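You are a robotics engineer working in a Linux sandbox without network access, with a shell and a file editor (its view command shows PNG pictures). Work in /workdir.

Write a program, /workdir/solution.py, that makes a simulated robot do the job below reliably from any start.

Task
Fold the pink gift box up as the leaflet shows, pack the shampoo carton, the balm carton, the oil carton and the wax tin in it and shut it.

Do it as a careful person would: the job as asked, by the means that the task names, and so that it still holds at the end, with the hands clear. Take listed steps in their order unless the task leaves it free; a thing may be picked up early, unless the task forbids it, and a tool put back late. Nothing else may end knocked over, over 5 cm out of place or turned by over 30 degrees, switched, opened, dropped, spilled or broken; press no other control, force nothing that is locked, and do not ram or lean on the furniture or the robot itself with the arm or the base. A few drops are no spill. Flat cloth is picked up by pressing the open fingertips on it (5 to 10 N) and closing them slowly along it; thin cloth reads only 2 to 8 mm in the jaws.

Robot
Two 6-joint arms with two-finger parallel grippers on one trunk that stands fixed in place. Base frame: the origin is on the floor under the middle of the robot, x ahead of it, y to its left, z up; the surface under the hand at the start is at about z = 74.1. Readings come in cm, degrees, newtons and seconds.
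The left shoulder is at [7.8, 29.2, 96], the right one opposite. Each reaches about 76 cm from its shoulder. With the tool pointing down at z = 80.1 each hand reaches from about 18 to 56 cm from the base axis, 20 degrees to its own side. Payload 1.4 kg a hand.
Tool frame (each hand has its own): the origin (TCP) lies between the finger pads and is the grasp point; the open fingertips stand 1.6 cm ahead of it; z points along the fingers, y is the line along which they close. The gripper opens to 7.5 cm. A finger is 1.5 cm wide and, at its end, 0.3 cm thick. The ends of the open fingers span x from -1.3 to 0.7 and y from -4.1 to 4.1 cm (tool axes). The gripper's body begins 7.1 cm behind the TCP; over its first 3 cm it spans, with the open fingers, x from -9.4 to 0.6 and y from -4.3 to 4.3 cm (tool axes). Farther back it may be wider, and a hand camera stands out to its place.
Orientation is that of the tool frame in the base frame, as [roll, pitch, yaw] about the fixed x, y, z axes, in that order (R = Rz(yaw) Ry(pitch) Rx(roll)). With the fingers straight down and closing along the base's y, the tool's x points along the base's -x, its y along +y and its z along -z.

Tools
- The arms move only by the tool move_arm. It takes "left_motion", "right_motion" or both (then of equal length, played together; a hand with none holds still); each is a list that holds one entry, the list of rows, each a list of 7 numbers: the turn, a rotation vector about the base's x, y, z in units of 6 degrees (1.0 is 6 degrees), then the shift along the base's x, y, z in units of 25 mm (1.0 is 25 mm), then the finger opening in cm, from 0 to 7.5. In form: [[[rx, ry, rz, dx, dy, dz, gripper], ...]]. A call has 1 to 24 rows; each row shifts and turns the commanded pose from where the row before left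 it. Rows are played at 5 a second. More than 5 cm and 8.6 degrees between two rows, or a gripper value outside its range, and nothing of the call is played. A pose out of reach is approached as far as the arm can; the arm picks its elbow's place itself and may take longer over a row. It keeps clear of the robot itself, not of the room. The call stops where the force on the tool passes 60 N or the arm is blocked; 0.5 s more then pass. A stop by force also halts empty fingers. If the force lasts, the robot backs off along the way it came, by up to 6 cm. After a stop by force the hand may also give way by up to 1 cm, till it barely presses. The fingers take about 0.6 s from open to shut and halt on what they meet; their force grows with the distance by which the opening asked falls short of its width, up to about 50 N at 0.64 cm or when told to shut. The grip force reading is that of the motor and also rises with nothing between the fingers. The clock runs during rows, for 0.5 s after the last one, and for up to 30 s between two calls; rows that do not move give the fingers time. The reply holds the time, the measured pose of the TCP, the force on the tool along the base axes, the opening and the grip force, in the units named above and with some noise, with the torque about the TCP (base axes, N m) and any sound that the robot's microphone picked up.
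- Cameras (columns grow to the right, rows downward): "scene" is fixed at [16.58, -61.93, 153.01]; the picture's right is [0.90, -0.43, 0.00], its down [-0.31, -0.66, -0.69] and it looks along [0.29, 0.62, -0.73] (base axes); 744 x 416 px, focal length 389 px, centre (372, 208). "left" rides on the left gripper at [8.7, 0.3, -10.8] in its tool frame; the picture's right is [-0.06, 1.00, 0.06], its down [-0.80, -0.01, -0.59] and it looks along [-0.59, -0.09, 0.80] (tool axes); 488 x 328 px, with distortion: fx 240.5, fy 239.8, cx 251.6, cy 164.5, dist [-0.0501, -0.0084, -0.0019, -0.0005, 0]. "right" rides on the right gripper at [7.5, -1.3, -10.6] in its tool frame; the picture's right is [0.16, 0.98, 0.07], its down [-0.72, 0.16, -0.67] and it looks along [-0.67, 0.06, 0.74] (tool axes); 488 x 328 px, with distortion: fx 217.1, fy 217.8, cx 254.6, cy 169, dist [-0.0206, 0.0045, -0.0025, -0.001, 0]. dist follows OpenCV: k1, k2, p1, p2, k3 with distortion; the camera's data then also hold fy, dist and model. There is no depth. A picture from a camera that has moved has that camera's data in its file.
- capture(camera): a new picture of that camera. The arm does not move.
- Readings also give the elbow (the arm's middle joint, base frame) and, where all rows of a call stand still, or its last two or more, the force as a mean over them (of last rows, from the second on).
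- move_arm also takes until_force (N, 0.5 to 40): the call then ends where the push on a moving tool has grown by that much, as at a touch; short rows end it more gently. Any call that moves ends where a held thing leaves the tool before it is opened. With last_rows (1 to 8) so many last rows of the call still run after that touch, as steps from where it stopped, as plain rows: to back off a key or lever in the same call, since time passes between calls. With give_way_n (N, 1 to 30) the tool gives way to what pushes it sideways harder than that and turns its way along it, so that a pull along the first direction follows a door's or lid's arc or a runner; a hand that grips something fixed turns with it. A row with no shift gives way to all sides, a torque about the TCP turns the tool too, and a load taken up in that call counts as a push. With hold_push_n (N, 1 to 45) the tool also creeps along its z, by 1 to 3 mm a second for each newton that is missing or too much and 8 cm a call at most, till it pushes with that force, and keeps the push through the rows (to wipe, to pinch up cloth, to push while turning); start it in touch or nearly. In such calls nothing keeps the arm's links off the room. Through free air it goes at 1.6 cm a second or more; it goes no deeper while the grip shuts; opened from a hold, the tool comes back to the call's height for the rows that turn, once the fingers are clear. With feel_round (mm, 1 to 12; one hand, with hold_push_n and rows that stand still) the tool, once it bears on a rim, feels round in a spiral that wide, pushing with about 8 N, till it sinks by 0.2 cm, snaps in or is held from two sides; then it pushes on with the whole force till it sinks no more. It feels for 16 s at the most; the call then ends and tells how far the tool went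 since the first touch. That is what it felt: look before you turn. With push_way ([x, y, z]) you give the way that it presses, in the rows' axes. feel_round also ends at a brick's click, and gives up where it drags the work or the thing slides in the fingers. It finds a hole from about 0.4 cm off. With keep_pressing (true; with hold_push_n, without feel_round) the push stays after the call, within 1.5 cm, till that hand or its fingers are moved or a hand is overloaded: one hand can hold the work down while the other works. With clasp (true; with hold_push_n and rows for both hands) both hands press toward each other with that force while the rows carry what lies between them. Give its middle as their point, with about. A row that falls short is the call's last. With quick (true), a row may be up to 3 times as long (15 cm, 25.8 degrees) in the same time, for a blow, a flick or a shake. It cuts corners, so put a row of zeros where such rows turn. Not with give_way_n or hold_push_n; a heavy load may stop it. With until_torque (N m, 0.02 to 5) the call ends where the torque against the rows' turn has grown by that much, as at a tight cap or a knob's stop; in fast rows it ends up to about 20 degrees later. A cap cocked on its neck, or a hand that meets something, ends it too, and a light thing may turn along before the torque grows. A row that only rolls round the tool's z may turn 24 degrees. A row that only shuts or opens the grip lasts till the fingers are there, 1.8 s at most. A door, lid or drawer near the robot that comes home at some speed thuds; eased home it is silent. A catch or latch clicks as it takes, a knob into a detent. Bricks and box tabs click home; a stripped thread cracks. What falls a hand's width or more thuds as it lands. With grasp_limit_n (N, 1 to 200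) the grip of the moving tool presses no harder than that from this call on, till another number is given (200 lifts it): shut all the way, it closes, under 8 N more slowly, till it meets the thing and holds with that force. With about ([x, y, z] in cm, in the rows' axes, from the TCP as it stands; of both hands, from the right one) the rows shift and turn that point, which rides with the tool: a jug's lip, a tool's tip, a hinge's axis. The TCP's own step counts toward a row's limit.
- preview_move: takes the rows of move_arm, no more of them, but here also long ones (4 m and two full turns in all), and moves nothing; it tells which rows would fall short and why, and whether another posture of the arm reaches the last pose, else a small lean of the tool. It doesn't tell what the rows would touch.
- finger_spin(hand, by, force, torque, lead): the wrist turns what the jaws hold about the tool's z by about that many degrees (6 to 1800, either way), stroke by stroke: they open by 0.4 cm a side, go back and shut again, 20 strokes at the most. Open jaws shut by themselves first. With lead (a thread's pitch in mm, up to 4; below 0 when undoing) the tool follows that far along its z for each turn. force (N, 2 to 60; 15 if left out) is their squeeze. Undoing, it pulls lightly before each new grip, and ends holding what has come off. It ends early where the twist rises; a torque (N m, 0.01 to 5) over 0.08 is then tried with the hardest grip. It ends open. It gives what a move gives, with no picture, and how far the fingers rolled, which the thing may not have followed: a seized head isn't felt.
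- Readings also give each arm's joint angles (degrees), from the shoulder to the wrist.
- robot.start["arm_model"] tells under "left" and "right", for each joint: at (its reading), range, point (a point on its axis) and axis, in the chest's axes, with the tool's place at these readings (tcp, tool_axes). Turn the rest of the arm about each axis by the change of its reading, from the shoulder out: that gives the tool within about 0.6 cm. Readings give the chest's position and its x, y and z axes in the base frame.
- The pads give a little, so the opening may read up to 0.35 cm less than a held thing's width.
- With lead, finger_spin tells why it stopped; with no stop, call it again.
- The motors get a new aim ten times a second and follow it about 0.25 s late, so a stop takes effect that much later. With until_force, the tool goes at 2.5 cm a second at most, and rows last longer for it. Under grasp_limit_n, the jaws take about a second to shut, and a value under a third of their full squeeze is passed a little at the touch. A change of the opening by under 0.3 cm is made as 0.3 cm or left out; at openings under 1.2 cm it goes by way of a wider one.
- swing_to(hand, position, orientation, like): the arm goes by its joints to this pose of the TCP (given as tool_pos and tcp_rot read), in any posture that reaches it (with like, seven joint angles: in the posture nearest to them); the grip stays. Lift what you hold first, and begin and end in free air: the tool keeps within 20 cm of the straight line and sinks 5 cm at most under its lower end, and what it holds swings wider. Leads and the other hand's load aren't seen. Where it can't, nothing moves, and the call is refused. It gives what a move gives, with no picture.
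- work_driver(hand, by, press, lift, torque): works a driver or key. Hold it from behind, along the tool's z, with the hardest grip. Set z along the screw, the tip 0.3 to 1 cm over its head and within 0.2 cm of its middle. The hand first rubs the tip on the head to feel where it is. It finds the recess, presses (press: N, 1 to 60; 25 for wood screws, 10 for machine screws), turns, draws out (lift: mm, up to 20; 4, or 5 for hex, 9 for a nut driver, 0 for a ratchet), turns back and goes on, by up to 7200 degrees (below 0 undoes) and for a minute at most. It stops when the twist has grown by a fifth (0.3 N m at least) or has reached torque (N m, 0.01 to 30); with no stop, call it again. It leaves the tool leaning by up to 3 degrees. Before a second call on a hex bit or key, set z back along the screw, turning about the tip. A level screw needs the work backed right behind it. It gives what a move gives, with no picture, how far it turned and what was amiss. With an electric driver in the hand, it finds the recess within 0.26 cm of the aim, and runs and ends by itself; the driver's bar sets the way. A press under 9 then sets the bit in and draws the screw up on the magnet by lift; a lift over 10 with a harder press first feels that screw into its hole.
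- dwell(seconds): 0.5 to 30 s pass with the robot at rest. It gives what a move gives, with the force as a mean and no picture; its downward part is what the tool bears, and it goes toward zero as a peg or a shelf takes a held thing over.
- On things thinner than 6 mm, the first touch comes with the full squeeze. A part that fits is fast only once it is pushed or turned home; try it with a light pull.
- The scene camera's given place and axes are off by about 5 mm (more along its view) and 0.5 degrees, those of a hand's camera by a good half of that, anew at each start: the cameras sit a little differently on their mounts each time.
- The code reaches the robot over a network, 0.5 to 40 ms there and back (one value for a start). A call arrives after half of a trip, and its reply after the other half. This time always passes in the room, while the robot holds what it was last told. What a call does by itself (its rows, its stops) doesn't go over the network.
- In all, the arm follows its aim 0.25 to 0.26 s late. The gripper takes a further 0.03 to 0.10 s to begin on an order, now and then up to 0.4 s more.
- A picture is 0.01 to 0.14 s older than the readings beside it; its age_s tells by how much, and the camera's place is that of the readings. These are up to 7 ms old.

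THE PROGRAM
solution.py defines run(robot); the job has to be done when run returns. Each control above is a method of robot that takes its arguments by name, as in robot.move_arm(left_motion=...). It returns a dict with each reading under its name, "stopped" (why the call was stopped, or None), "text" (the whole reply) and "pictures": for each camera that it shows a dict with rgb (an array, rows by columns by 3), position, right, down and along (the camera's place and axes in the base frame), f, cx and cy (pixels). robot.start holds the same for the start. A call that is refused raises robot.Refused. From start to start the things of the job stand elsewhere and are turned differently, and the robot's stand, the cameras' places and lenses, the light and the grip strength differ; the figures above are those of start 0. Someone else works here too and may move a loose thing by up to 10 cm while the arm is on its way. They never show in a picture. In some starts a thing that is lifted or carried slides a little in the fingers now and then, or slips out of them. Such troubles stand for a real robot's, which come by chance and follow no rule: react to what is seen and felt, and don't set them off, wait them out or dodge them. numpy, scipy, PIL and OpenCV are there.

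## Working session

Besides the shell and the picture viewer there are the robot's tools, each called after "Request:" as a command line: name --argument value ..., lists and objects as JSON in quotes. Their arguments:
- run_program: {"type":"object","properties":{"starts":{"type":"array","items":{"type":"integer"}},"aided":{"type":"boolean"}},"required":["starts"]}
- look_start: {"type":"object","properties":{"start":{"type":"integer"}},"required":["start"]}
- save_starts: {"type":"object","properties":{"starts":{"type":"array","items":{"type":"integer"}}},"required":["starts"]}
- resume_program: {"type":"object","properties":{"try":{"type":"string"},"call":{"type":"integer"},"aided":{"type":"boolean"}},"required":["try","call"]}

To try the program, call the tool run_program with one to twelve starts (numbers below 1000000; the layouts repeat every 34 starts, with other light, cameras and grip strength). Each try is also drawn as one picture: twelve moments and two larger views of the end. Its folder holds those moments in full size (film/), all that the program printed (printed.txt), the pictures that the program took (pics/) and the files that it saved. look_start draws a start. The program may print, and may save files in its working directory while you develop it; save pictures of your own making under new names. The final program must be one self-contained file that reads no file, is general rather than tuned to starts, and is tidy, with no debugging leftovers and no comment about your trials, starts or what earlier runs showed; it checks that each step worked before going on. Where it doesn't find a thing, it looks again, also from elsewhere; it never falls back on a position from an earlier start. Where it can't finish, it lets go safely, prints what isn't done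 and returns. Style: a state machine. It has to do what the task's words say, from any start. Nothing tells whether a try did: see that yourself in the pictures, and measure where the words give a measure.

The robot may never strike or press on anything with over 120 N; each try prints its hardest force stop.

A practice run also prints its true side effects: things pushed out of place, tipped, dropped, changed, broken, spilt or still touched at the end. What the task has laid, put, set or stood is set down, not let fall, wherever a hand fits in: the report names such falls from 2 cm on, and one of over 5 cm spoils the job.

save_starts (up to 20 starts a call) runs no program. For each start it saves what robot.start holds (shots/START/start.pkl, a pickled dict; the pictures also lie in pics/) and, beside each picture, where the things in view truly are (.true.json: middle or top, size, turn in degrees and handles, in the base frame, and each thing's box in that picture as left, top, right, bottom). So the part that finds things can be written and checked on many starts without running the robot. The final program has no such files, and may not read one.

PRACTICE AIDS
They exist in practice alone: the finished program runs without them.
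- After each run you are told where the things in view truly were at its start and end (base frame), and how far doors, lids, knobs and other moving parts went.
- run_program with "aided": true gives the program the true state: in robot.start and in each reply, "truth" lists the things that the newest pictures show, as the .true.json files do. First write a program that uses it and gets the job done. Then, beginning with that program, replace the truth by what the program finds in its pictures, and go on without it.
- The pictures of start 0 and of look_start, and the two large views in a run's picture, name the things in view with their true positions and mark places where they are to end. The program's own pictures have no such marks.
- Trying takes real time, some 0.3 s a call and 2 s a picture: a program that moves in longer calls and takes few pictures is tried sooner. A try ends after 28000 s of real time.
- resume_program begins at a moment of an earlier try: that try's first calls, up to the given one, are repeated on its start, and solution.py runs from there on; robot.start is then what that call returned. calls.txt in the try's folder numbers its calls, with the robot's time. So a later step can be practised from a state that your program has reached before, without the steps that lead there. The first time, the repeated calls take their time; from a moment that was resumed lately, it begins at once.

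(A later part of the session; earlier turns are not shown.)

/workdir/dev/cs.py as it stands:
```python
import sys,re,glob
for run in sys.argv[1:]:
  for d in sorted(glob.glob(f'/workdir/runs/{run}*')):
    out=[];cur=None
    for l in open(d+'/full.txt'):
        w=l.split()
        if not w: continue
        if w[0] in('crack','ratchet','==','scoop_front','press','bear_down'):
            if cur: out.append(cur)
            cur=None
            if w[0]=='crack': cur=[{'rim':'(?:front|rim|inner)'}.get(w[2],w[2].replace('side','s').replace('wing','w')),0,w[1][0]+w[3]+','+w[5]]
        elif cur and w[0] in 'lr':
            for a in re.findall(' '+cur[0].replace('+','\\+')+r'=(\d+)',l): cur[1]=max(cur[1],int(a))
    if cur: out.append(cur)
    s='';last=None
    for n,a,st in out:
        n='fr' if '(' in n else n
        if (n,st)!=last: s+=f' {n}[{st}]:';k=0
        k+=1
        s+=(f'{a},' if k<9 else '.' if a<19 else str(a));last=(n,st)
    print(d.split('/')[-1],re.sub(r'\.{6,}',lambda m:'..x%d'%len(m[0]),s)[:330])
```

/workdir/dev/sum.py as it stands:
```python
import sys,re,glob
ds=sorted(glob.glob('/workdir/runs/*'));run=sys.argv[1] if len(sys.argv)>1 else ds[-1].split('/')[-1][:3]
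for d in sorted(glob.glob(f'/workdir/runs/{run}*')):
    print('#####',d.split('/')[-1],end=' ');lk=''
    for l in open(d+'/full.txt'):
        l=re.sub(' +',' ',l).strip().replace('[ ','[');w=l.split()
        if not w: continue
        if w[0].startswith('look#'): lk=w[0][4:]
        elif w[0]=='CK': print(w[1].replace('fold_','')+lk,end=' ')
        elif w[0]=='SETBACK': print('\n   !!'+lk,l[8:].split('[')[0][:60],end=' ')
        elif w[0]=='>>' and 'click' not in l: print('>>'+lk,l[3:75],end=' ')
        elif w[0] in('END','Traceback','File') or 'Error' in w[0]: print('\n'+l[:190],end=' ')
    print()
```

Request:
run_program --starts '[1,5,6,15,17,18,20,21]' --aided true

```text
start 1: the program ran to its end; ended at 1899 s after 1374 calls; force stops 1, the hardest at 60 N; side effects: none; picture: runs/105_start1/film.png
truly, at the start (base frame, cm): pink gift box middle [50.0, -9.0, 74.9], turned -7.0 degrees; shampoo carton middle [46.9, -35.9, 75.9], turned 14.0 degrees; pink gift box inside top [50.0, -8.9, 75.1], turned -7.0 degrees; balm carton middle [45.9, -46.4, 76.0], turned 150.0 degrees; oil carton middle [56.2, 32.2, 75.9], turned -156.0 degrees; wax tin middle [35.9, 27.6, 76.0], turned -88.0 degrees; pink gift box left front ear middle [37.2, -18.3, 74.9], turned to -0.0 degrees (shut 90.0, open 0.0); pink gift box inner wall middle [48.0, -24.8, 74.9], turned to 0.0 degrees (shut 90.0, open 0.0); pink gift box wall top middle [48.3, -22.1, 74.9], turned to -0.0 degrees (shut 90.0, open 0.0); pink gift box left side middle [38.5, -7.6, 74.9], turned to 0.0 degrees (shut 90.0, open 0.0); pink gift box front wall middle [48.7, -19.5, 74.9], turned to -0.0 degrees (shut 90.0, open 0.0); pink gift box left back ear middle [39.9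, 2.8, 74.9], turned to 0.0 degrees (shut 90.0, open 0.0); pink gift box left lid wing middle [42.1, 13.0, 74.9], turned to 0.0 degrees (shut 90.0, open 0.0); pink gift box right front ear middle [60.1, -21.1, 74.9], turned to -0.0 degrees (shut 90.0, open 0.0); pink gift box back wall middle [51.3, 1.4, 74.9], turned to -0.0 degrees (shut 90.0, open 0.0); pink gift box lid middle [52.5, 11.3, 74.9], turned to 0.0 degrees (shut 90.0, open 0.0)
truly, at the end (base frame, cm): pink gift box wall top middle [47.8, -17.1, 79.7], turned to 87.3 degrees (shut 90.0, open 0.0); pink gift box front wall middle [47.9, -17.4, 77.3], turned to 89.4 degrees (shut 90.0, open 0.0); pink gift box inner wall middle [47.8, -16.8, 77.4], turned to 91.8 degrees (shut 90.0, open 0.0); pink gift box lid flap middle [47.7, -16.3, 77.2], turned to 85.2 degrees (shut 90.0, open 0.0); pink gift box left side middle [37.3, -11.3, 77.3], turned to 89.7 degrees (shut 90.0, open 0.0); pink gift box left lid wing middle [37.5, -10.8, 77.6], turned to 87.8 degrees (shut 90.0, open 0.0); pink gift box lid middle [46.1, -8.7, 79.4], turned to 94.5 degrees (shut 90.0, open 0.0); pink gift box right side middle [55.2, -7.6, 77.3], turned to 89.6 degrees (shut 90.0, open 0.0); pink gift box back wall middle [44.5, -1.3, 77.3], turned to 87.4 degrees (shut 90.0, open 0.0)
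truly, parts that move: pink gift box left front ear turns from 90 (shut) to 0 (open) degrees: -0 at the start, -13.3 to 172 on the way, 89.6 at the end; pink gift box inner wall turns from 90 (shut) to 0 (open) degrees: 0 at the start, 0 to 108.5 on the way, 91.8 at the end; pink gift box wall top turns from 90 (shut) to 0 (open) degrees: -0 at the start, -0.3 to 96.3 on the way, 87.3 at the end; pink gift box left side turns from 90 (shut) to 0 (open) degrees: 0 at the start, 0 to 141.1 on the way, 89.7 at the end; pink gift box front wall turns from 90 (shut) to 0 (open) degrees: -0 at the start, -0.1 to 91.6 on the way, 89.4 at the end; pink gift box left back ear turns from 90 (shut) to 0 (open) degrees: 0 at the start, -13.7 to 172 on the way, 86.1 at the end; pink gift box left lid wing turns from 90 (shut) to 0 (open) degrees: 0 at the start, 0 to 172 on the way, 87.8 at the end; pink gift box right front ear turns from 90 (shut) to 0 (open) degrees: -0 at the start, -21.8 to 172 on the way, 89.6 at the end

start 5: the program ran to its end; ended at 1434 s after 1070 calls; force stops 1, the hardest at 60 N; side effects: none; picture: runs/105_start5/film.png
truly, at the start (base frame, cm): pink gift box middle [40.0, -7.2, 74.2], turned -10.0 degrees; shampoo carton middle [45.3, -40.8, 75.1], turned 113.0 degrees; pink gift box inside top [40.0, -7.0, 74.4], turned -10.0 degrees; balm carton middle [60.4, 30.3, 75.1], turned -35.0 degrees; oil carton middle [32.7, -31.3, 75.3], turned -137.0 degrees; wax tin middle [35.8, 35.1, 75.1], turned -53.0 degrees; pink gift box wall top middle [37.6, -20.2, 74.2], turned to -0.0 degrees (shut 90.0, open 0.0); pink gift box inner wall middle [37.2, -22.8, 74.2], turned to 0.0 degrees (shut 90.0, open 0.0);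 pink gift box front wall middle [38.1, -17.6, 74.2], turned to -0.0 degrees (shut 90.0, open 0.0); pink gift box left front ear middle [26.8, -15.7, 74.2], turned to -0.0 degrees (shut 90.0, open 0.0); pink gift box left back ear middle [30.6, 5.2, 74.2], turned to 0.0 degrees (shut 90.0, open 0.0); pink gift box right front ear middle [49.4, -19.9, 74.2], turned to -0.0 degrees (shut 90.0, open 0.0); pink gift box left side middle [28.7, -5.1, 74.2], turned to 0.0 degrees (shut 90.0, open 0.0); pink gift box left lid wing middle [33.4, 15.2, 74.2], turned to 0.0 degrees (shut 90.0, open 0.0); pink gift box right side middle [51.3, -9.3, 74.2], turned to 0.0 degrees (shut 90.0, open 0.0); pink gift box back wall middle [41.9, 3.1, 74.2], turned to -0.0 degrees (shut 90.0, open 0.0)
truly, at the end (base frame, cm): pink gift box wall top middle [37.5, -14.8, 79.0], turned to 83.1 degrees (shut 90.0, open 0.0); pink gift box front wall middle [37.4, -15.1, 76.6], turned to 89.4 degrees (shut 90.0, open 0.0); pink gift box inner wall middle [37.5, -14.4, 76.7], turned to 96.0 degrees (shut 90.0, open 0.0); pink gift box lid flap middle [37.5, -13.9, 77.0], turned to 86.9 degrees (shut 90.0, open 0.0); pink gift box lid middle [37.5, -6.2, 78.9], turned to 92.7 degrees (shut 90.0, open 0.0); pink gift box left side middle [28.4, -6.8, 76.6], turned to 90.0 degrees (shut 90.0, open 0.0); pink gift box left lid wing middle [28.9, -6.4, 77.1], turned to 93.9 degrees (shut 90.0, open 0.0); pink gift box right side middle [46.7, -7.0, 76.6], turned to 89.2 degrees (shut 90.0, open 0.0); pink gift box back wall middle [37.6, 1.4, 76.6], turned to 87.3 degrees (shut 90.0, open 0.0); dryer nozzle middle [7.3, 65.9, 77.5], turned -5.0 degrees
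truly, parts that move: pink gift box wall top turns from 90 (shut) to 0 (open) degrees: -0 at the start, -0 to 96.9 on the way, 83.1 at the end; pink gift box inner wall turns from 90 (shut) to 0 (open) degrees: 0 at the start, 0 to 109.7 on the way, 96 at the end; pink gift box front wall turns from 90 (shut) to 0 (open) degrees: -0 at the start, -0.1 to 90.7 on the way, 89.4 at the end; pink gift box left front ear turns from 90 (shut) to 0 (open) degrees: -0 at the start, -58.5 to 172 on the way, 89.6 at the end; pink gift box left back ear turns from 90 (shut) to 0 (open) degrees: 0 at the start, -58.8 to 172 on the way, 89.4 at the end; pink gift box right front ear turns from 90 (shut) to 0 (open) degrees: -0 at the start, -31.7 to 172 on the way, 89.6 at the end; pink gift box left side turns from 90 (shut) to 0 (open) degrees: 0 at the start, 0 to 157.5 on the way, 90 at the end; pink gift box left lid wing turns from 90 (shut) to 0 (open) degrees: 0 at the start, 0 to 172 on the way, 93.9 at the end

start 6: the program ran to its end; ended at 1115 s after 846 calls; force stops 0; side effects: none; picture: runs/105_start6/film.png
truly, at the start (base frame, cm): pink gift box middle [50.7, 5.0, 74.1], turned 0.0 degrees; shampoo carton middle [42.9, 43.4, 75.0], turned 44.0 degrees; pink gift box inside top [50.7, 5.2, 74.3], turned 0.0 degrees; balm carton middle [38.0, -36.3, 75.1], turned -124.0 degrees; oil carton middle [59.1, -35.0, 75.1], turned 164.0 degrees; wax tin middle [32.5, -5.3, 75.1], turned -33.0 degrees; pink gift box left back ear middle [39.2, 15.5, 74.1], turned to 0.0 degrees (shut 90.0, open 0.0); pink gift box left side middle [39.2, 5.0, 74.1], turned to 0.0 degrees (shut 90.0, open 0.0); pink gift box left lid wing middle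 [40.2, 25.8, 74.1], turned to 0.0 degrees (shut 90.0, open 0.0); pink gift box back wall middle [50.7, 15.6, 74.1], turned to -0.0 degrees (shut 90.0, open 0.0); pink gift box left front ear middle [39.2, -5.7, 74.1], turned to -0.0 degrees (shut 90.0, open 0.0); pink gift box lid middle [50.7, 25.6, 74.1], turned to 0.0 degrees (shut 90.0, open 0.0); pink gift box inner wall middle [50.7, -10.8, 74.1], turned to 0.0 degrees (shut 90.0, open 0.0); pink gift box front wall middle [50.7, -5.5, 74.1], turned to -0.0 degrees (shut 90.0, open 0.0); pink gift box wall top middle [50.7, -8.2, 74.1], turned to -0.0 degrees (shut 90.0, open 0.0); pink gift box lid flap middle [50.6, 35.1, 74.1], turned to 0.0 degrees (shut 90.0, open 0.0)
truly, at the end (base frame, cm): pink gift box middle [44.2, 3.0, 74.1], turned -21.0 degrees; shampoo carton middle [42.9, 43.4, 75.0], turned 44.0 degrees; pink gift box inside top [44.2, 3.2, 74.3], turned -21.0 degrees; balm carton middle [38.0, -36.3, 75.1], turned -124.0 degrees; oil carton middle [59.1, -35.0, 75.1], turned 164.0 degrees; wax tin middle [35.6, -24.0, 75.1], turned -128.0 degrees; pink gift box left back ear middle [37.8, 16.7, 75.8], turned to 0.3 degrees (shut 90.0, open 0.0); pink gift box left lid wing middle [41.7, 26.2, 74.1], turned to 0.1 degrees (shut 90.0, open 0.0); pink gift box inner wall middle [38.5, -11.8, 74.1], turned to -0.0 degrees (shut 90.0, open 0.0); pink gift box wall top middle [39.5, -9.3, 74.1], turned to 0.0 degrees (shut 90.0, open 0.0); pink gift box front wall middle [40.4, -6.8, 74.1], turned to 0.0 degrees (shut 90.0, open 0.0); pink gift box left front ear middle [30.2, -3.1, 75.7], turned to -1.2 degrees (shut 90.0, open 0.0); pink gift box lid middle [51.4, 22.2, 74.1], turned to 0.0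 degrees (shut 90.0, open 0.0); pink gift box back wall middle [47.9, 12.9, 74.1], turned to -0.0 degrees (shut 90.0, open 0.0); pink gift box left side middle [34.0, 6.9, 75.8], turned to 44.6 degrees (shut 90.0, open 0.0); pink gift box right front ear middle [51.1, -11.1, 74.2], turned to 0.2 degrees (shut 90.0, open 0.0)
truly, parts that move: pink gift box left back ear turns from 90 (shut) to 0 (open) degrees: 0 at the start, 0 to 0.3 on the way, 0.3 at the end; pink gift box left side turns from 90 (shut) to 0 (open) degrees: 0 at the start, 0 to 107.6 on the way, 44.6 at the end; pink gift box left lid wing turns from 90 (shut) to 0 (open) degrees: 0 at the start, 0 to 0.1 on the way, 0.1 at the end; pink gift box back wall turns from 90 (shut) to 0 (open) degrees: -0 at the start, -1.4 to 0.4 on the way, -0 at the end; pink gift box left front ear turns from 90 (shut) to 0 (open) degrees: -0 at the start, -3.2 to -0 on the way, -1.2 at the end; pink gift box lid turns from 90 (shut) to 0 (open) degrees: 0 at the start, -0.4 to 0.2 on the way, 0 at the end; pink gift box inner wall turns from 90 (shut) to 0 (open) degrees: 0 at the start, 0 to 0 on the way, -0 at the end; pink gift box front wall turns from 90 (shut) to 0 (open) degrees: -0 at the start, -0.1 to 1.6 on the way, 0 at the end

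start 15: the program ran to its end; ended at 1427 s after 1047 calls; force stops 0; side effects: none; picture: runs/105_start15/film.png
truly, at the start (base frame, cm): pink gift box middle [43.2, 0.6, 73.3], turned 1.0 degrees; shampoo carton middle [47.1, 37.3, 74.3], turned 18.0 degrees; pink gift box inside top [43.2, 0.7, 73.5], turned 1.0 degrees; balm carton middle [61.7, -30.0, 74.3], turned 77.0 degrees; oil carton middle [29.0, -41.9, 74.3], turned 81.0 degrees; wax tin middle [27.2, 32.5, 74.3], turned -140.0 degrees; pink gift box left lid wing middle [32.3, 21.2, 73.3], turned to 0.0 degrees (shut 90.0, open 0.0); pink gift box lid middle [42.9, 21.1, 73.3], turned to 0.0 degrees (shut 90.0, open 0.0); pink gift box left back ear middle [31.5, 10.8, 73.3], turned to 0.0 degrees (shut 90.0, open 0.0); pink gift box back wall middle [43.0, 11.1, 73.3], turned to -0.0 degrees (shut 90.0, open 0.0); pink gift box left front ear middle [31.9, -10.4, 73.3], turned to -0.0 degrees (shut 90.0, open 0.0); pink gift box lid flap middle [42.7, 30.6, 73.3], turned to 0.0 degrees (shut 90.0, open 0.0); pink gift box wall top middle [43.5, -12.6, 73.3], turned to -0.0 degrees (shut 90.0, open 0.0); pink gift box inner wall middle [43.5, -15.3, 73.3], turned to 0.0 degrees (shut 90.0, open 0.0); pink gift box front wall middle [43.4, -10.0, 73.3], turned to -0.0 degrees (shut 90.0, open 0.0); pink gift box left side middle [31.7, 0.4, 73.3], turned to 0.0 degrees (shut 90.0, open 0.0)
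truly, at the end (base frame, cm): pink gift box wall top middle [39.6, -8.5, 78.1], turned to 80.6 degrees (shut 90.0, open 0.0); pink gift box front wall middle [39.6, -8.8, 75.7], turned to 89.5 degrees (shut 90.0, open 0.0); pink gift box inner wall middle [39.6, -8.1, 75.8], turned to 98.4 degrees (shut 90.0, open 0.0); pink gift box lid flap middle [39.6, -7.7, 76.1], turned to 88.8 degrees (shut 90.0, open 0.0); pink gift box back wall middle [39.9, 7.6, 75.7], turned to 88.9 degrees (shut 90.0, open 0.0); pink gift box left lid wing middle [31.3, -0.2, 76.2], turned to 96.3 degrees (shut 90.0, open 0.0); pink gift box left side middle [30.7, -0.5, 75.7], turned to 90.5 degrees (shut 90.0, open 0.0); pink gift box lid middle [39.8, 0.0, 78.0], turned to 91.1 degrees (shut 90.0, open 0.0); pink gift box right side middle [49.0, -0.8, 75.7], turned to 89.1 degrees (shut 90.0, open 0.0)
truly, parts that move: pink gift box left lid wing turns from 90 (shut) to 0 (open) degrees: 0 at the start, 0 to 172 on the way, 96.3 at the end; pink gift box lid turns from 90 (shut) to 0 (open) degrees: 0 at the start, 0 to 91.1 on the way, 91.1 at the end; pink gift box left back ear turns from 90 (shut) to 0 (open) degrees: 0 at the start, -77.5 to 172 on the way, 89.5 at the end; pink gift box back wall turns from 90 (shut) to 0 (open) degrees: -0 at the start, -0.4 to 90.7 on the way, 88.9 at the end; pink gift box left front ear turns from 90 (shut) to 0 (open) degrees: -0 at the start, -77 to 172 on the way, 89.6 at the end; pink gift box lid flap turns from 90 (shut) to 0 (open) degrees: 0 at the start, 0 to 117.7 on the way, 88.8 at the end; pink gift box wall top turns from 90 (shut) to 0 (open) degrees: -0 at the start, -0 to 110.4 on the way, 80.6 at the end; pink gift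 box inner wall turns from 90 (shut) to 0 (open) degrees: 0 at the start, 0 to 110.4 on the way, 98.4 at the end

start 17: the program ran to its end; ended at 1379 s after 998 calls; force stops 1, the hardest at 60 N; side effects: none; picture: runs/105_start17/film.png
truly, at the start (base frame, cm): pink gift box middle [39.1, 1.4, 73.6], turned 8.0 degrees; shampoo carton middle [46.1, 48.1, 74.6], turned 1.0 degrees; pink gift box inside top [39.1, 1.5, 73.7], turned 8.0 degrees; balm carton middle [37.9, 40.3, 74.5], turned -78.0 degrees; oil carton middle [35.0, -29.3, 74.5], turned 173.0 degrees; wax tin middle [29.1, -37.9, 74.5], turned -119.0 degrees; pink gift box lid middle [36.4, 21.7, 73.6], turned to 0.0 degrees (shut 90.0, open 0.0); pink gift box left front ear middle [29.1, -10.8, 73.6], turned to -0.0 degrees (shut 90.0, open 0.0); pink gift box left lid wing middle [25.9, 20.6, 73.6], turned to 0.0 degrees (shut 90.0, open 0.0); pink gift box lid flap middle [35.1, 31.2, 73.6], turned to 0.0 degrees (shut 90.0, open 0.0); pink gift box back wall middle [37.7, 11.8, 73.6], turned to -0.0 degrees (shut 90.0, open 0.0); pink gift box wall top middle [40.8, -11.7, 73.6], turned to -0.0 degrees (shut 90.0, open 0.0); pink gift box inner wall middle [41.2, -14.3, 73.6], turned to 0.0 degrees (shut 90.0, open 0.0); pink gift box front wall middle [40.5, -9.1, 73.6], turned to -0.0 degrees (shut 90.0, open 0.0); pink gift box left back ear middle [26.3, 10.2, 73.6], turned to 0.0 degrees (shut 90.0, open 0.0); pink gift box right lid wing middle [46.7, 23.4, 73.6], turned to 0.0 degrees (shut 90.0, open 0.0)
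truly, at the end (base frame, cm): pink gift box inside top [39.6, -2.5, 73.7], turned -13.0 degrees; pink gift box wall top middle [37.8, -10.3, 78.3], turned to 85.4 degrees (shut 90.0, open 0.0); pink gift box front wall middle [37.7, -10.7, 75.9], turned to 89.4 degrees (shut 90.0, open 0.0); pink gift box inner wall middle [37.9, -10.0, 76.0], turned to 93.9 degrees (shut 90.0, open 0.0); pink gift box left back ear middle [35.0, 6.4, 75.9], turned to 89.6 degrees (shut 90.0, open 0.0); pink gift box back wall middle [41.5, 5.4, 75.9], turned to 87.5 degrees (shut 90.0, open 0.0); pink gift box lid middle [39.7, -2.0, 78.0], turned to 94.8 degrees (shut 90.0, open 0.0); pink gift box right side middle [48.5, -4.8, 75.9], turned to 89.6 degrees (shut 90.0, open 0.0); pink gift box left side middle [30.7, -0.6, 75.9], turned to 89.6 degrees (shut 90.0, open 0.0); pink gift box left lid wing middle [31.1, -0.2, 76.2], turned to 87.8 degrees (shut 90.0, open 0.0)
truly, parts that move: pink gift box lid turns from 90 (shut) to 0 (open) degrees: 0 at the start, -0.3 to 94.8 on the way, 94.8 at the end; pink gift box left front ear turns from 90 (shut) to 0 (open) degrees: -0 at the start, -27.5 to 172 on the way, 89.6 at the end; pink gift box left lid wing turns from 90 (shut) to 0 (open) degrees: 0 at the start, 0 to 172 on the way, 87.8 at the end; pink gift box lid flap turns from 90 (shut) to 0 (open) degrees: 0 at the start, 0 to 130.3 on the way, 84.7 at the end; pink gift box back wall turns from 90 (shut) to 0 (open) degrees: -0 at the start, -0.6 to 90.6 on the way, 87.5 at the end; pink gift box wall top turns from 90 (shut) to 0 (open) degrees: -0 at the start, -0.1 to 97.8 on the way, 85.4 at the end; pink gift box inner wall turns from 90 (shut) to 0 (open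) degrees: 0 at the start, 0 to 109.4 on the way, 93.9 at the end; pink gift box front wall turns from 90 (shut) to 0 (open) degrees: -0 at the start, -0.2 to 91.1 on the way, 89.4 at the end

start 18: the program ran to its end; ended at 1317 s after 961 calls; force stops 0; side effects: none; picture: runs/105_start18/film.png
truly, at the start (base frame, cm): pink gift box middle [45.5, -14.4, 73.9], turned 0.0 degrees; shampoo carton middle [32.2, -38.4, 74.9], turned -31.0 degrees; pink gift box inside top [45.5, -14.2, 74.1], turned 0.0 degrees; balm carton middle [54.6, 23.9, 74.9], turned -175.0 degrees; oil carton middle [33.2, -50.2, 74.9], turned 12.0 degrees; wax tin middle [26.7, 26.8, 74.9], turned 161.0 degrees; pink gift box left lid wing middle [35.1, 6.5, 73.9], turned to 0.0 degrees (shut 90.0, open 0.0); pink gift box left back ear middle [34.1, -3.9, 73.9], turned to 0.0 degrees (shut 90.0, open 0.0); pink gift box lid middle [45.6, 6.1, 73.9], turned to 0.0 degrees (shut 90.0, open 0.0); pink gift box left front ear middle [34.0, -25.1, 73.9], turned to -0.0 degrees (shut 90.0, open 0.0); pink gift box lid flap middle [45.7, 15.7, 73.9], turned to 0.0 degrees (shut 90.0, open 0.0); pink gift box back wall middle [45.6, -3.9, 73.9], turned to -0.0 degrees (shut 90.0, open 0.0); pink gift box left side middle [34.0, -14.3, 73.9], turned to 0.0 degrees (shut 90.0, open 0.0); pink gift box wall top middle [45.5, -27.6, 73.9], turned to -0.0 degrees (shut 90.0, open 0.0); pink gift box inner wall middle [45.4, -30.3, 73.9], turned to 0.0 degrees (shut 90.0, open 0.0); pink gift box front wall middle [45.5, -24.9, 73.9], turned to -0.0 degrees (shut 90.0, open 0.0)
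truly, at the end (base frame, cm): pink gift box inside top [39.5, -7.9, 74.1], turned 0.0 degrees; pink gift box wall top middle [39.4, -15.9, 78.7], turned to 81.6 degrees (shut 90.0, open 0.0); pink gift box front wall middle [39.4, -16.2, 76.3], turned to 89.5 degrees (shut 90.0, open 0.0); pink gift box inner wall middle [39.4, -15.5, 76.4], turned to 97.7 degrees (shut 90.0, open 0.0); pink gift box left side middle [30.3, -8.0, 76.3], turned to 89.7 degrees (shut 90.0, open 0.0); pink gift box left lid wing middle [30.9, -7.6, 76.6], turned to 94.3 degrees (shut 90.0, open 0.0); pink gift box lid middle [39.5, -7.4, 78.4], turned to 94.3 degrees (shut 90.0, open 0.0); pink gift box right side middle [48.6, -8.1, 76.3], turned to 89.5 degrees (shut 90.0, open 0.0); dryer nozzle middle [2.7, 56.4, 77.6], turned -1.0 degrees; pink gift box back wall middle [39.5, 0.2, 76.3], turned to 87.4 degrees (shut 90.0, open 0.0)
truly, parts that move: pink gift box left lid wing turns from 90 (shut) to 0 (open) degrees: 0 at the start, 0 to 172 on the way, 94.3 at the end; pink gift box left back ear turns from 90 (shut) to 0 (open) degrees: 0 at the start, -17.5 to 172 on the way, 89.4 at the end; pink gift box lid turns from 90 (shut) to 0 (open) degrees: 0 at the start, -0.1 to 94.4 on the way, 94.3 at the end; pink gift box left front ear turns from 90 (shut) to 0 (open) degrees: -0 at the start, -17.4 to 172 on the way, 89.6 at the end; pink gift box lid flap turns from 90 (shut) to 0 (open) degrees: 0 at the start, 0 to 108.3 on the way, 85.1 at the end; pink gift box back wall turns from 90 (shut) to 0 (open) degrees: -0 at the start, -0.4 to 90.5 on the way, 87.4 at the end; pink gift box left side turns from 90 (shut) to 0 (open) degrees: 0 at the start, 0 to 143.5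 on the way, 89.7 at the end; pink gift box wall top turns from 90 (shut) to 0 (open) degrees: -0 at the start, -0.1 to 104.2 on the way, 81.6 at the end

start 20: the program ran to its end; ended at 1755 s after 1224 calls; force stops 0; side effects: none; picture: runs/105_start20/film.png
truly, at the start (base frame, cm): pink gift box middle [44.0, 4.1, 75.0], turned 38.0 degrees; shampoo carton middle [31.6, -28.8, 76.0], turned 10.0 degrees; pink gift box inside top [43.9, 4.2, 75.2], turned 38.0 degrees; balm carton middle [30.2, 51.5, 75.9], turned 159.0 degrees; oil carton middle [45.6, -37.6, 76.0], turned 124.0 degrees; wax tin middle [21.6, 40.0, 76.0], turned 158.0 degrees; pink gift box left side middle [34.9, -2.9, 75.0], turned to 0.0 degrees (shut 90.0, open 0.0); pink gift box left back ear middle [28.5, 5.4, 75.0], turned to 0.0 degrees (shut 90.0, open 0.0); pink gift box left front ear middle [41.4, -11.4, 75.0], turned to -0.0 degrees (shut 90.0, open 0.0); pink gift box lid middle [31.5, 20.4, 75.0], turned to 0.0 degrees (shut 90.0, open 0.0); pink gift box left lid wing middle [23.0, 14.2, 75.0], turned to 0.0 degrees (shut 90.0, open 0.0); pink gift box back wall middle [37.6, 12.4, 75.0], turned to -0.0 degrees (shut 90.0, open 0.0); pink gift box lid flap middle [25.7, 27.9, 75.0], turned to 0.0 degrees (shut 90.0, open 0.0); pink gift box right lid wing middle [39.6, 27.0, 75.0], turned to 0.0 degrees (shut 90.0, open 0.0); pink gift box front wall middle [50.4, -4.3, 75.0], turned to -0.0 degrees (shut 90.0, open 0.0); pink gift box right back ear middle [46.7, 19.4, 75.0], turned to 0.0 degrees (shut 90.0, open 0.0)
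truly, at the end (base frame, cm): pink gift box middle [38.8, 0.0, 75.0], turned -7.0 degrees; pink gift box wall top middle [37.7, -7.8, 79.8], turned to 82.7 degrees (shut 90.0, open 0.0); pink gift box front wall middle [37.7, -8.1, 77.4], turned to 89.5 degrees (shut 90.0, open 0.0); pink gift box back wall middle [39.8, 8.1, 77.4], turned to 88.8 degrees (shut 90.0, open 0.0); pink gift box left side middle [29.7, 1.1, 77.4], turned to 91.2 degrees (shut 90.0, open 0.0); pink gift box lid middle [38.8, 0.6, 79.5], turned to 92.7 degrees (shut 90.0, open 0.0); pink gift box right side middle [47.9, -1.2, 77.4], turned to 89.3 degrees (shut 90.0, open 0.0)
truly, parts that move: pink gift box left side turns from 90 (shut) to 0 (open) degrees: 0 at the start, 0 to 148.5 on the way, 91.2 at the end; pink gift box left back ear turns from 90 (shut) to 0 (open) degrees: 0 at the start, -28 to 172 on the way, 89.9 at the end; pink gift box left front ear turns from 90 (shut) to 0 (open) degrees: -0 at the start, -27.9 to 172 on the way, 89.6 at the end; pink gift box lid turns from 90 (shut) to 0 (open) degrees: 0 at the start, -0.1 to 92.7 on the way, 92.7 at the end; pink gift box left lid wing turns from 90 (shut) to 0 (open) degrees: 0 at the start, 0 to 156.5 on the way, 88.7 at the end; pink gift box back wall turns from 90 (shut) to 0 (open) degrees: -0 at the start, -0.4 to 90.7 on the way, 88.8 at the end; pink gift box lid flap turns from 90 (shut) to 0 (open) degrees: 0 at the start, 0 to 107.9 on the way, 86.1 at the end; pink gift box right lid wing turns from 90 (shut) to 0 (open) degrees: 0 at the start, 0 to 172 on the way, 95.6 at the end

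start 21: the program ran to its end; ended at 1398 s after 1027 calls; force stops 0; side effects: none; picture: runs/105_start21/film.png
truly, at the start (base frame, cm): pink gift box middle [47.1, -7.7, 73.4], turned 7.0 degrees; shampoo carton middle [35.5, -35.2, 74.3], turned -52.0 degrees; pink gift box inside top [47.1, -7.5, 73.5], turned 7.0 degrees; balm carton middle [47.7, 45.4, 74.3], turned 103.0 degrees; oil carton middle [50.9, -32.6, 74.4], turned -64.0 degrees; wax tin middle [34.1, 34.2, 74.4], turned 160.0 degrees; pink gift box left lid wing middle [34.1, 11.7, 73.4], turned to 0.0 degrees (shut 90.0, open 0.0); pink gift box lid flap middle [43.4, 22.2, 73.4], turned to 0.0 degrees (shut 90.0, open 0.0); pink gift box lid middle [44.6, 12.7, 73.4], turned to 0.0 degrees (shut 90.0, open 0.0); pink gift box left side middle [35.7, -9.1, 73.4], turned to 0.0 degrees (shut 90.0, open 0.0); pink gift box left back ear middle [34.4, 1.3, 73.4], turned to 0.0 degrees (shut 90.0, open 0.0); pink gift box left front ear middle [37.0, -19.8, 73.4], turned to -0.0 degrees (shut 90.0, open 0.0); pink gift box back wall middle [45.8, 2.8, 73.4], turned to -0.0 degrees (shut 90.0, open 0.0); pink gift box right lid wing middle [54.9, 14.3, 73.4], turned to 0.0 degrees (shut 90.0, open 0.0); pink gift box front wall middle [48.4, -18.1, 73.4], turned to -0.0 degrees (shut 90.0, open 0.0); pink gift box wall top middle [48.7, -20.8, 73.4], turned to -0.0 degrees (shut 90.0, open 0.0)
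truly, at the end (base frame, cm): pink gift box wall top middle [43.1, -15.8, 78.1], turned to 84.9 degrees (shut 90.0, open 0.0); pink gift box front wall middle [43.1, -16.1, 75.7], turned to 89.4 degrees (shut 90.0, open 0.0); pink gift box inner wall middle [43.1, -15.4, 75.8], turned to 94.4 degrees (shut 90.0, open 0.0); pink gift box left side middle [33.5, -8.5, 75.7], turned to 90.3 degrees (shut 90.0, open 0.0); pink gift box left lid wing middle [34.0, -8.0, 76.0], turned to 93.1 degrees (shut 90.0, open 0.0); pink gift box lid middle [42.6, -7.3, 77.8], turned to 94.7 degrees (shut 90.0, open 0.0); pink gift box right side middle [51.8, -7.5, 75.7], turned to 89.6 degrees (shut 90.0, open 0.0); pink gift box back wall middle [42.2, 0.3, 75.7], turned to 87.5 degrees (shut 90.0, open 0.0); dryer nozzle middle [7.3, 66.2, 76.9], turned -1.0 degrees
truly, parts that move: pink gift box left lid wing turns from 90 (shut) to 0 (open) degrees: 0 at the start, 0 to 172 on the way, 93.1 at the end; pink gift box lid flap turns from 90 (shut) to 0 (open) degrees: 0 at the start, 0 to 109.3 on the way, 84.8 at the end; pink gift box lid turns from 90 (shut) to 0 (open) degrees: 0 at the start, -0.5 to 94.9 on the way, 94.7 at the end; pink gift box left side turns from 90 (shut) to 0 (open) degrees: 0 at the start, 0 to 145.7 on the way, 90.3 at the end; pink gift box left back ear turns from 90 (shut) to 0 (open) degrees: 0 at the start, -21.3 to 172 on the way, 89.5 at the end; pink gift box left front ear turns from 90 (shut) to 0 (open) degrees: -0 at the start, -21 to 172 on the way, 89.6 at the end; pink gift box back wall turns from 90 (shut) to 0 (open) degrees: -0 at the start, -0.8 to 90.9 on the way, 87.5 at the end; pink gift box right lid wing turns from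 90 (shut) to 0 (open) degrees: 0 at the start, 0 to 172 on the way, 95 at the end
```

```bash
cd /workdir && python3 dev/sum.py 105 | cut -c1-220 | head -70; python3 dev/cs.py 105 | cut -c1-300
```

```text
##### 105_start1 survey#1 >>#17 stopped in row 12 (right hand): the force on the tool passed its limit a 
   !!#17 the right arm was stopped play  sides#22 ears#53 
   !!#60 the front wall did not roll over seat_front  
   !!#65 the front wall did not roll over seat_front  front#71 raise_back#80 tucks#100 
   !!#113 the oil carton is not where it was confirm  pack#124 
   !!#132 the flap does not bend in tuck_flap  >>#137 left hand out of reach, approached as far as the arm can: row 4 (row 4:  
   !!#137 the left arm fell short play  >>#137 left hand out of reach, approached as far as the arm can: row 2 (row 2:  
   !!#137 the left arm fell short play  >>#137 left hand out of reach, approached as far as the arm can: row 7 (row 7:  >>#142 left hand out of reach, approached as far as the arm can: row 7 (row 7:  >>#142 left hand out
END call 1374 t=1899 fe-=90 inner=92 rim=87 s-=90 front=89 be-=86 w-=88 fe+=90 back=87 lid=94 flap=85 w+=93 be+=89 s+=90 box=46.1,-9.4,12,t0 
##### 105_start15 survey#1 sides#18 ears#38 front#46 raise_back#58 >>#71 stopped in row 3 (left hand): the arm was blocked (hand on something out 
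   !!#71 the left arm was stopped play  tucks#80 pack#100 shut#108 clear_up#109 
END call 1047 t=1427 w-=96 lid=91 be-=90 back=89 fe-=90 flap=89 rim=81 inner=98 front=90 s-=90 w+=92 be+=91 s+=89 fe+=90 box=39.8,-0.6,-1,t0 
##### 105_start17 survey#1 >>#13 stopped in row 2 (left hand): the force on the tool passed its limit at  
   !!#13 the left arm was stopped play  sides#23 ears#45 front#51 raise_back#58 tucks#75 pack#91 shut#99 clear_up#100 
END call 998 t=1379 lid=95 fe-=90 w-=88 flap=85 back=88 rim=85 inner=94 front=89 be-=90 w+=95 be+=90 s-=90 s+=90 fe+=90 box=39.6,-2.7,-13,t0 
##### 105_start18 survey#1 >>#7 stopped in row 16 (right hand): the held thing left the tool; the comman sides#20 ears#42 front#50 raise_back#56 tucks#75 pack#97 shut#105 clear_up#106 
END call 961 t=1317 w-=94 be-=89 lid=94 fe-=90 flap=85 back=87 s-=90 rim=82 inner=98 front=90 w+=94 be+=90 fe+=90 s+=90 box=39.5,-8.1,0,t0 
##### 105_start20 survey#1 sides#21 ears#46 >>#51 stopped in row 4 (right hand): the held thing left the tool; the command >>#51 stopped in row 3 (right hand): the held thing left the tool; the command front#54 
   !!#63 the back wall did not come up raise_back  
   !!#71 the back wall did not come up raise_back  
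   !!#79 the back wall did not come up raise_back  >>#84 the right forearm leant on something, up to 6 N >>#85 the right forearm leant on something, up to 6 N raise_back#87 tucks#104 pack#121 shut#130 clear_up#131 
END call 1224 t=1755 s-=91 be-=90 fe-=90 lid=93 w-=89 back=89 flap=86 w+=96 front=90 be+=96 s+=89 rim=83 inner=97 fe+=90 box=38.8,0.0,-7,t0 
##### 105_start21 survey#1 sides#23 ears#45 front#51 raise_back#60 tucks#77 
   !!#87 the oil carton is not where it was confirm  pack#98 shut#109 clear_up#110 
END call 1027 t=1398 w-=93 flap=85 lid=95 s-=90 be-=90 fe-=90 back=88 w+=95 front=89 rim=85 inner=94 be+=94 s+=90 fe+=90 box=42.7,-8.0,3,t0 
##### 105_start5 survey#1 sides#19 ears#43 >>#48 stopped in row 4 (right hand): the held thing left the tool; the command front#49 raise_back#60 tucks#79 pack#95 >>#96 stopped in row 6 (left hand): the force on the tool 
   !!#96 the left arm was stopped play  tucks#102 pack#102 shut#110 clear_up#111 
END call 1070 t=1434 rim=83 inner=96 front=89 fe-=90 be-=89 fe+=90 s-=90 w-=94 s+=89 back=87 lid=93 flap=87 w+=94 be+=92 box=37.5,-6.9,0,t0 
##### 105_start6 survey#1 
   !!#15 the box has crept away crease  sides#30 
   !!#47 an ear does not stay in fold_ears  
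   !!#66 an ear does not stay in fold_ears  
   !!#85 an ear does not stay in fold_ears  
   !!#102 an ear does not stay in fold_ears  
   !!#119 an ear does not stay in fold_ears  
END call 846 t=1109 s-=45 fe-=-1 s+=1 box=44.2,3.0,-21,t0 
105_start1  s-[r6,19]:33, s+[r-6,19]:37, fr[r-1.5,12]:18, flap[l3,4]:34, w+[l2,4]:14,25, w-[l-2,-3]:31,
105_start15  s-[l-3,12]:35, s+[r-6,12]:37, fr[r-1.5,12]:25, flap[l3,4]:0,0,13,43, w+[l2,4]:45, w-[l-2,-3]:31,
105_start17  s+[l6,4]:39, s-[l0,4]:33, fr[r-1.5,12]:26, flap[l-3,4]:37, w+[l2,-3]:48, w-[l-2,-3]:43,
105_start18  s-[r0,12]:32, s+[r0,4]:36, fr[r-1.5,12]:25, flap[l-3,4]:41, w+[l2,4]:35, w-[l-2,-3]:39,
105_start20  s-[l0,12]:21,32, s+[l6,4]:14,29, fr[r-1.5,12]:28, flap[l0,4]:42, w+[l2,19]:45, w-[l-2,-3]:41,
105_start21  s-[r0,19]:35, s+[r-6,12]:38, fr[r-1.5,12]:26, flap[l0,4]:38, w+[l2,4]:49, w-[l-2,-3]:42,
105_start5  s-[r-3,4]:33, s+[r-6,19]:40, fr[r-1.5,12]:31, flap[l0,4]:0,38, w+[l2,4]:44, w-[l-2,-3]:0,2,27,
105_start6  s-[l-6,-12]:8,14,9,14,34, s+[r-6,12]:16,
```

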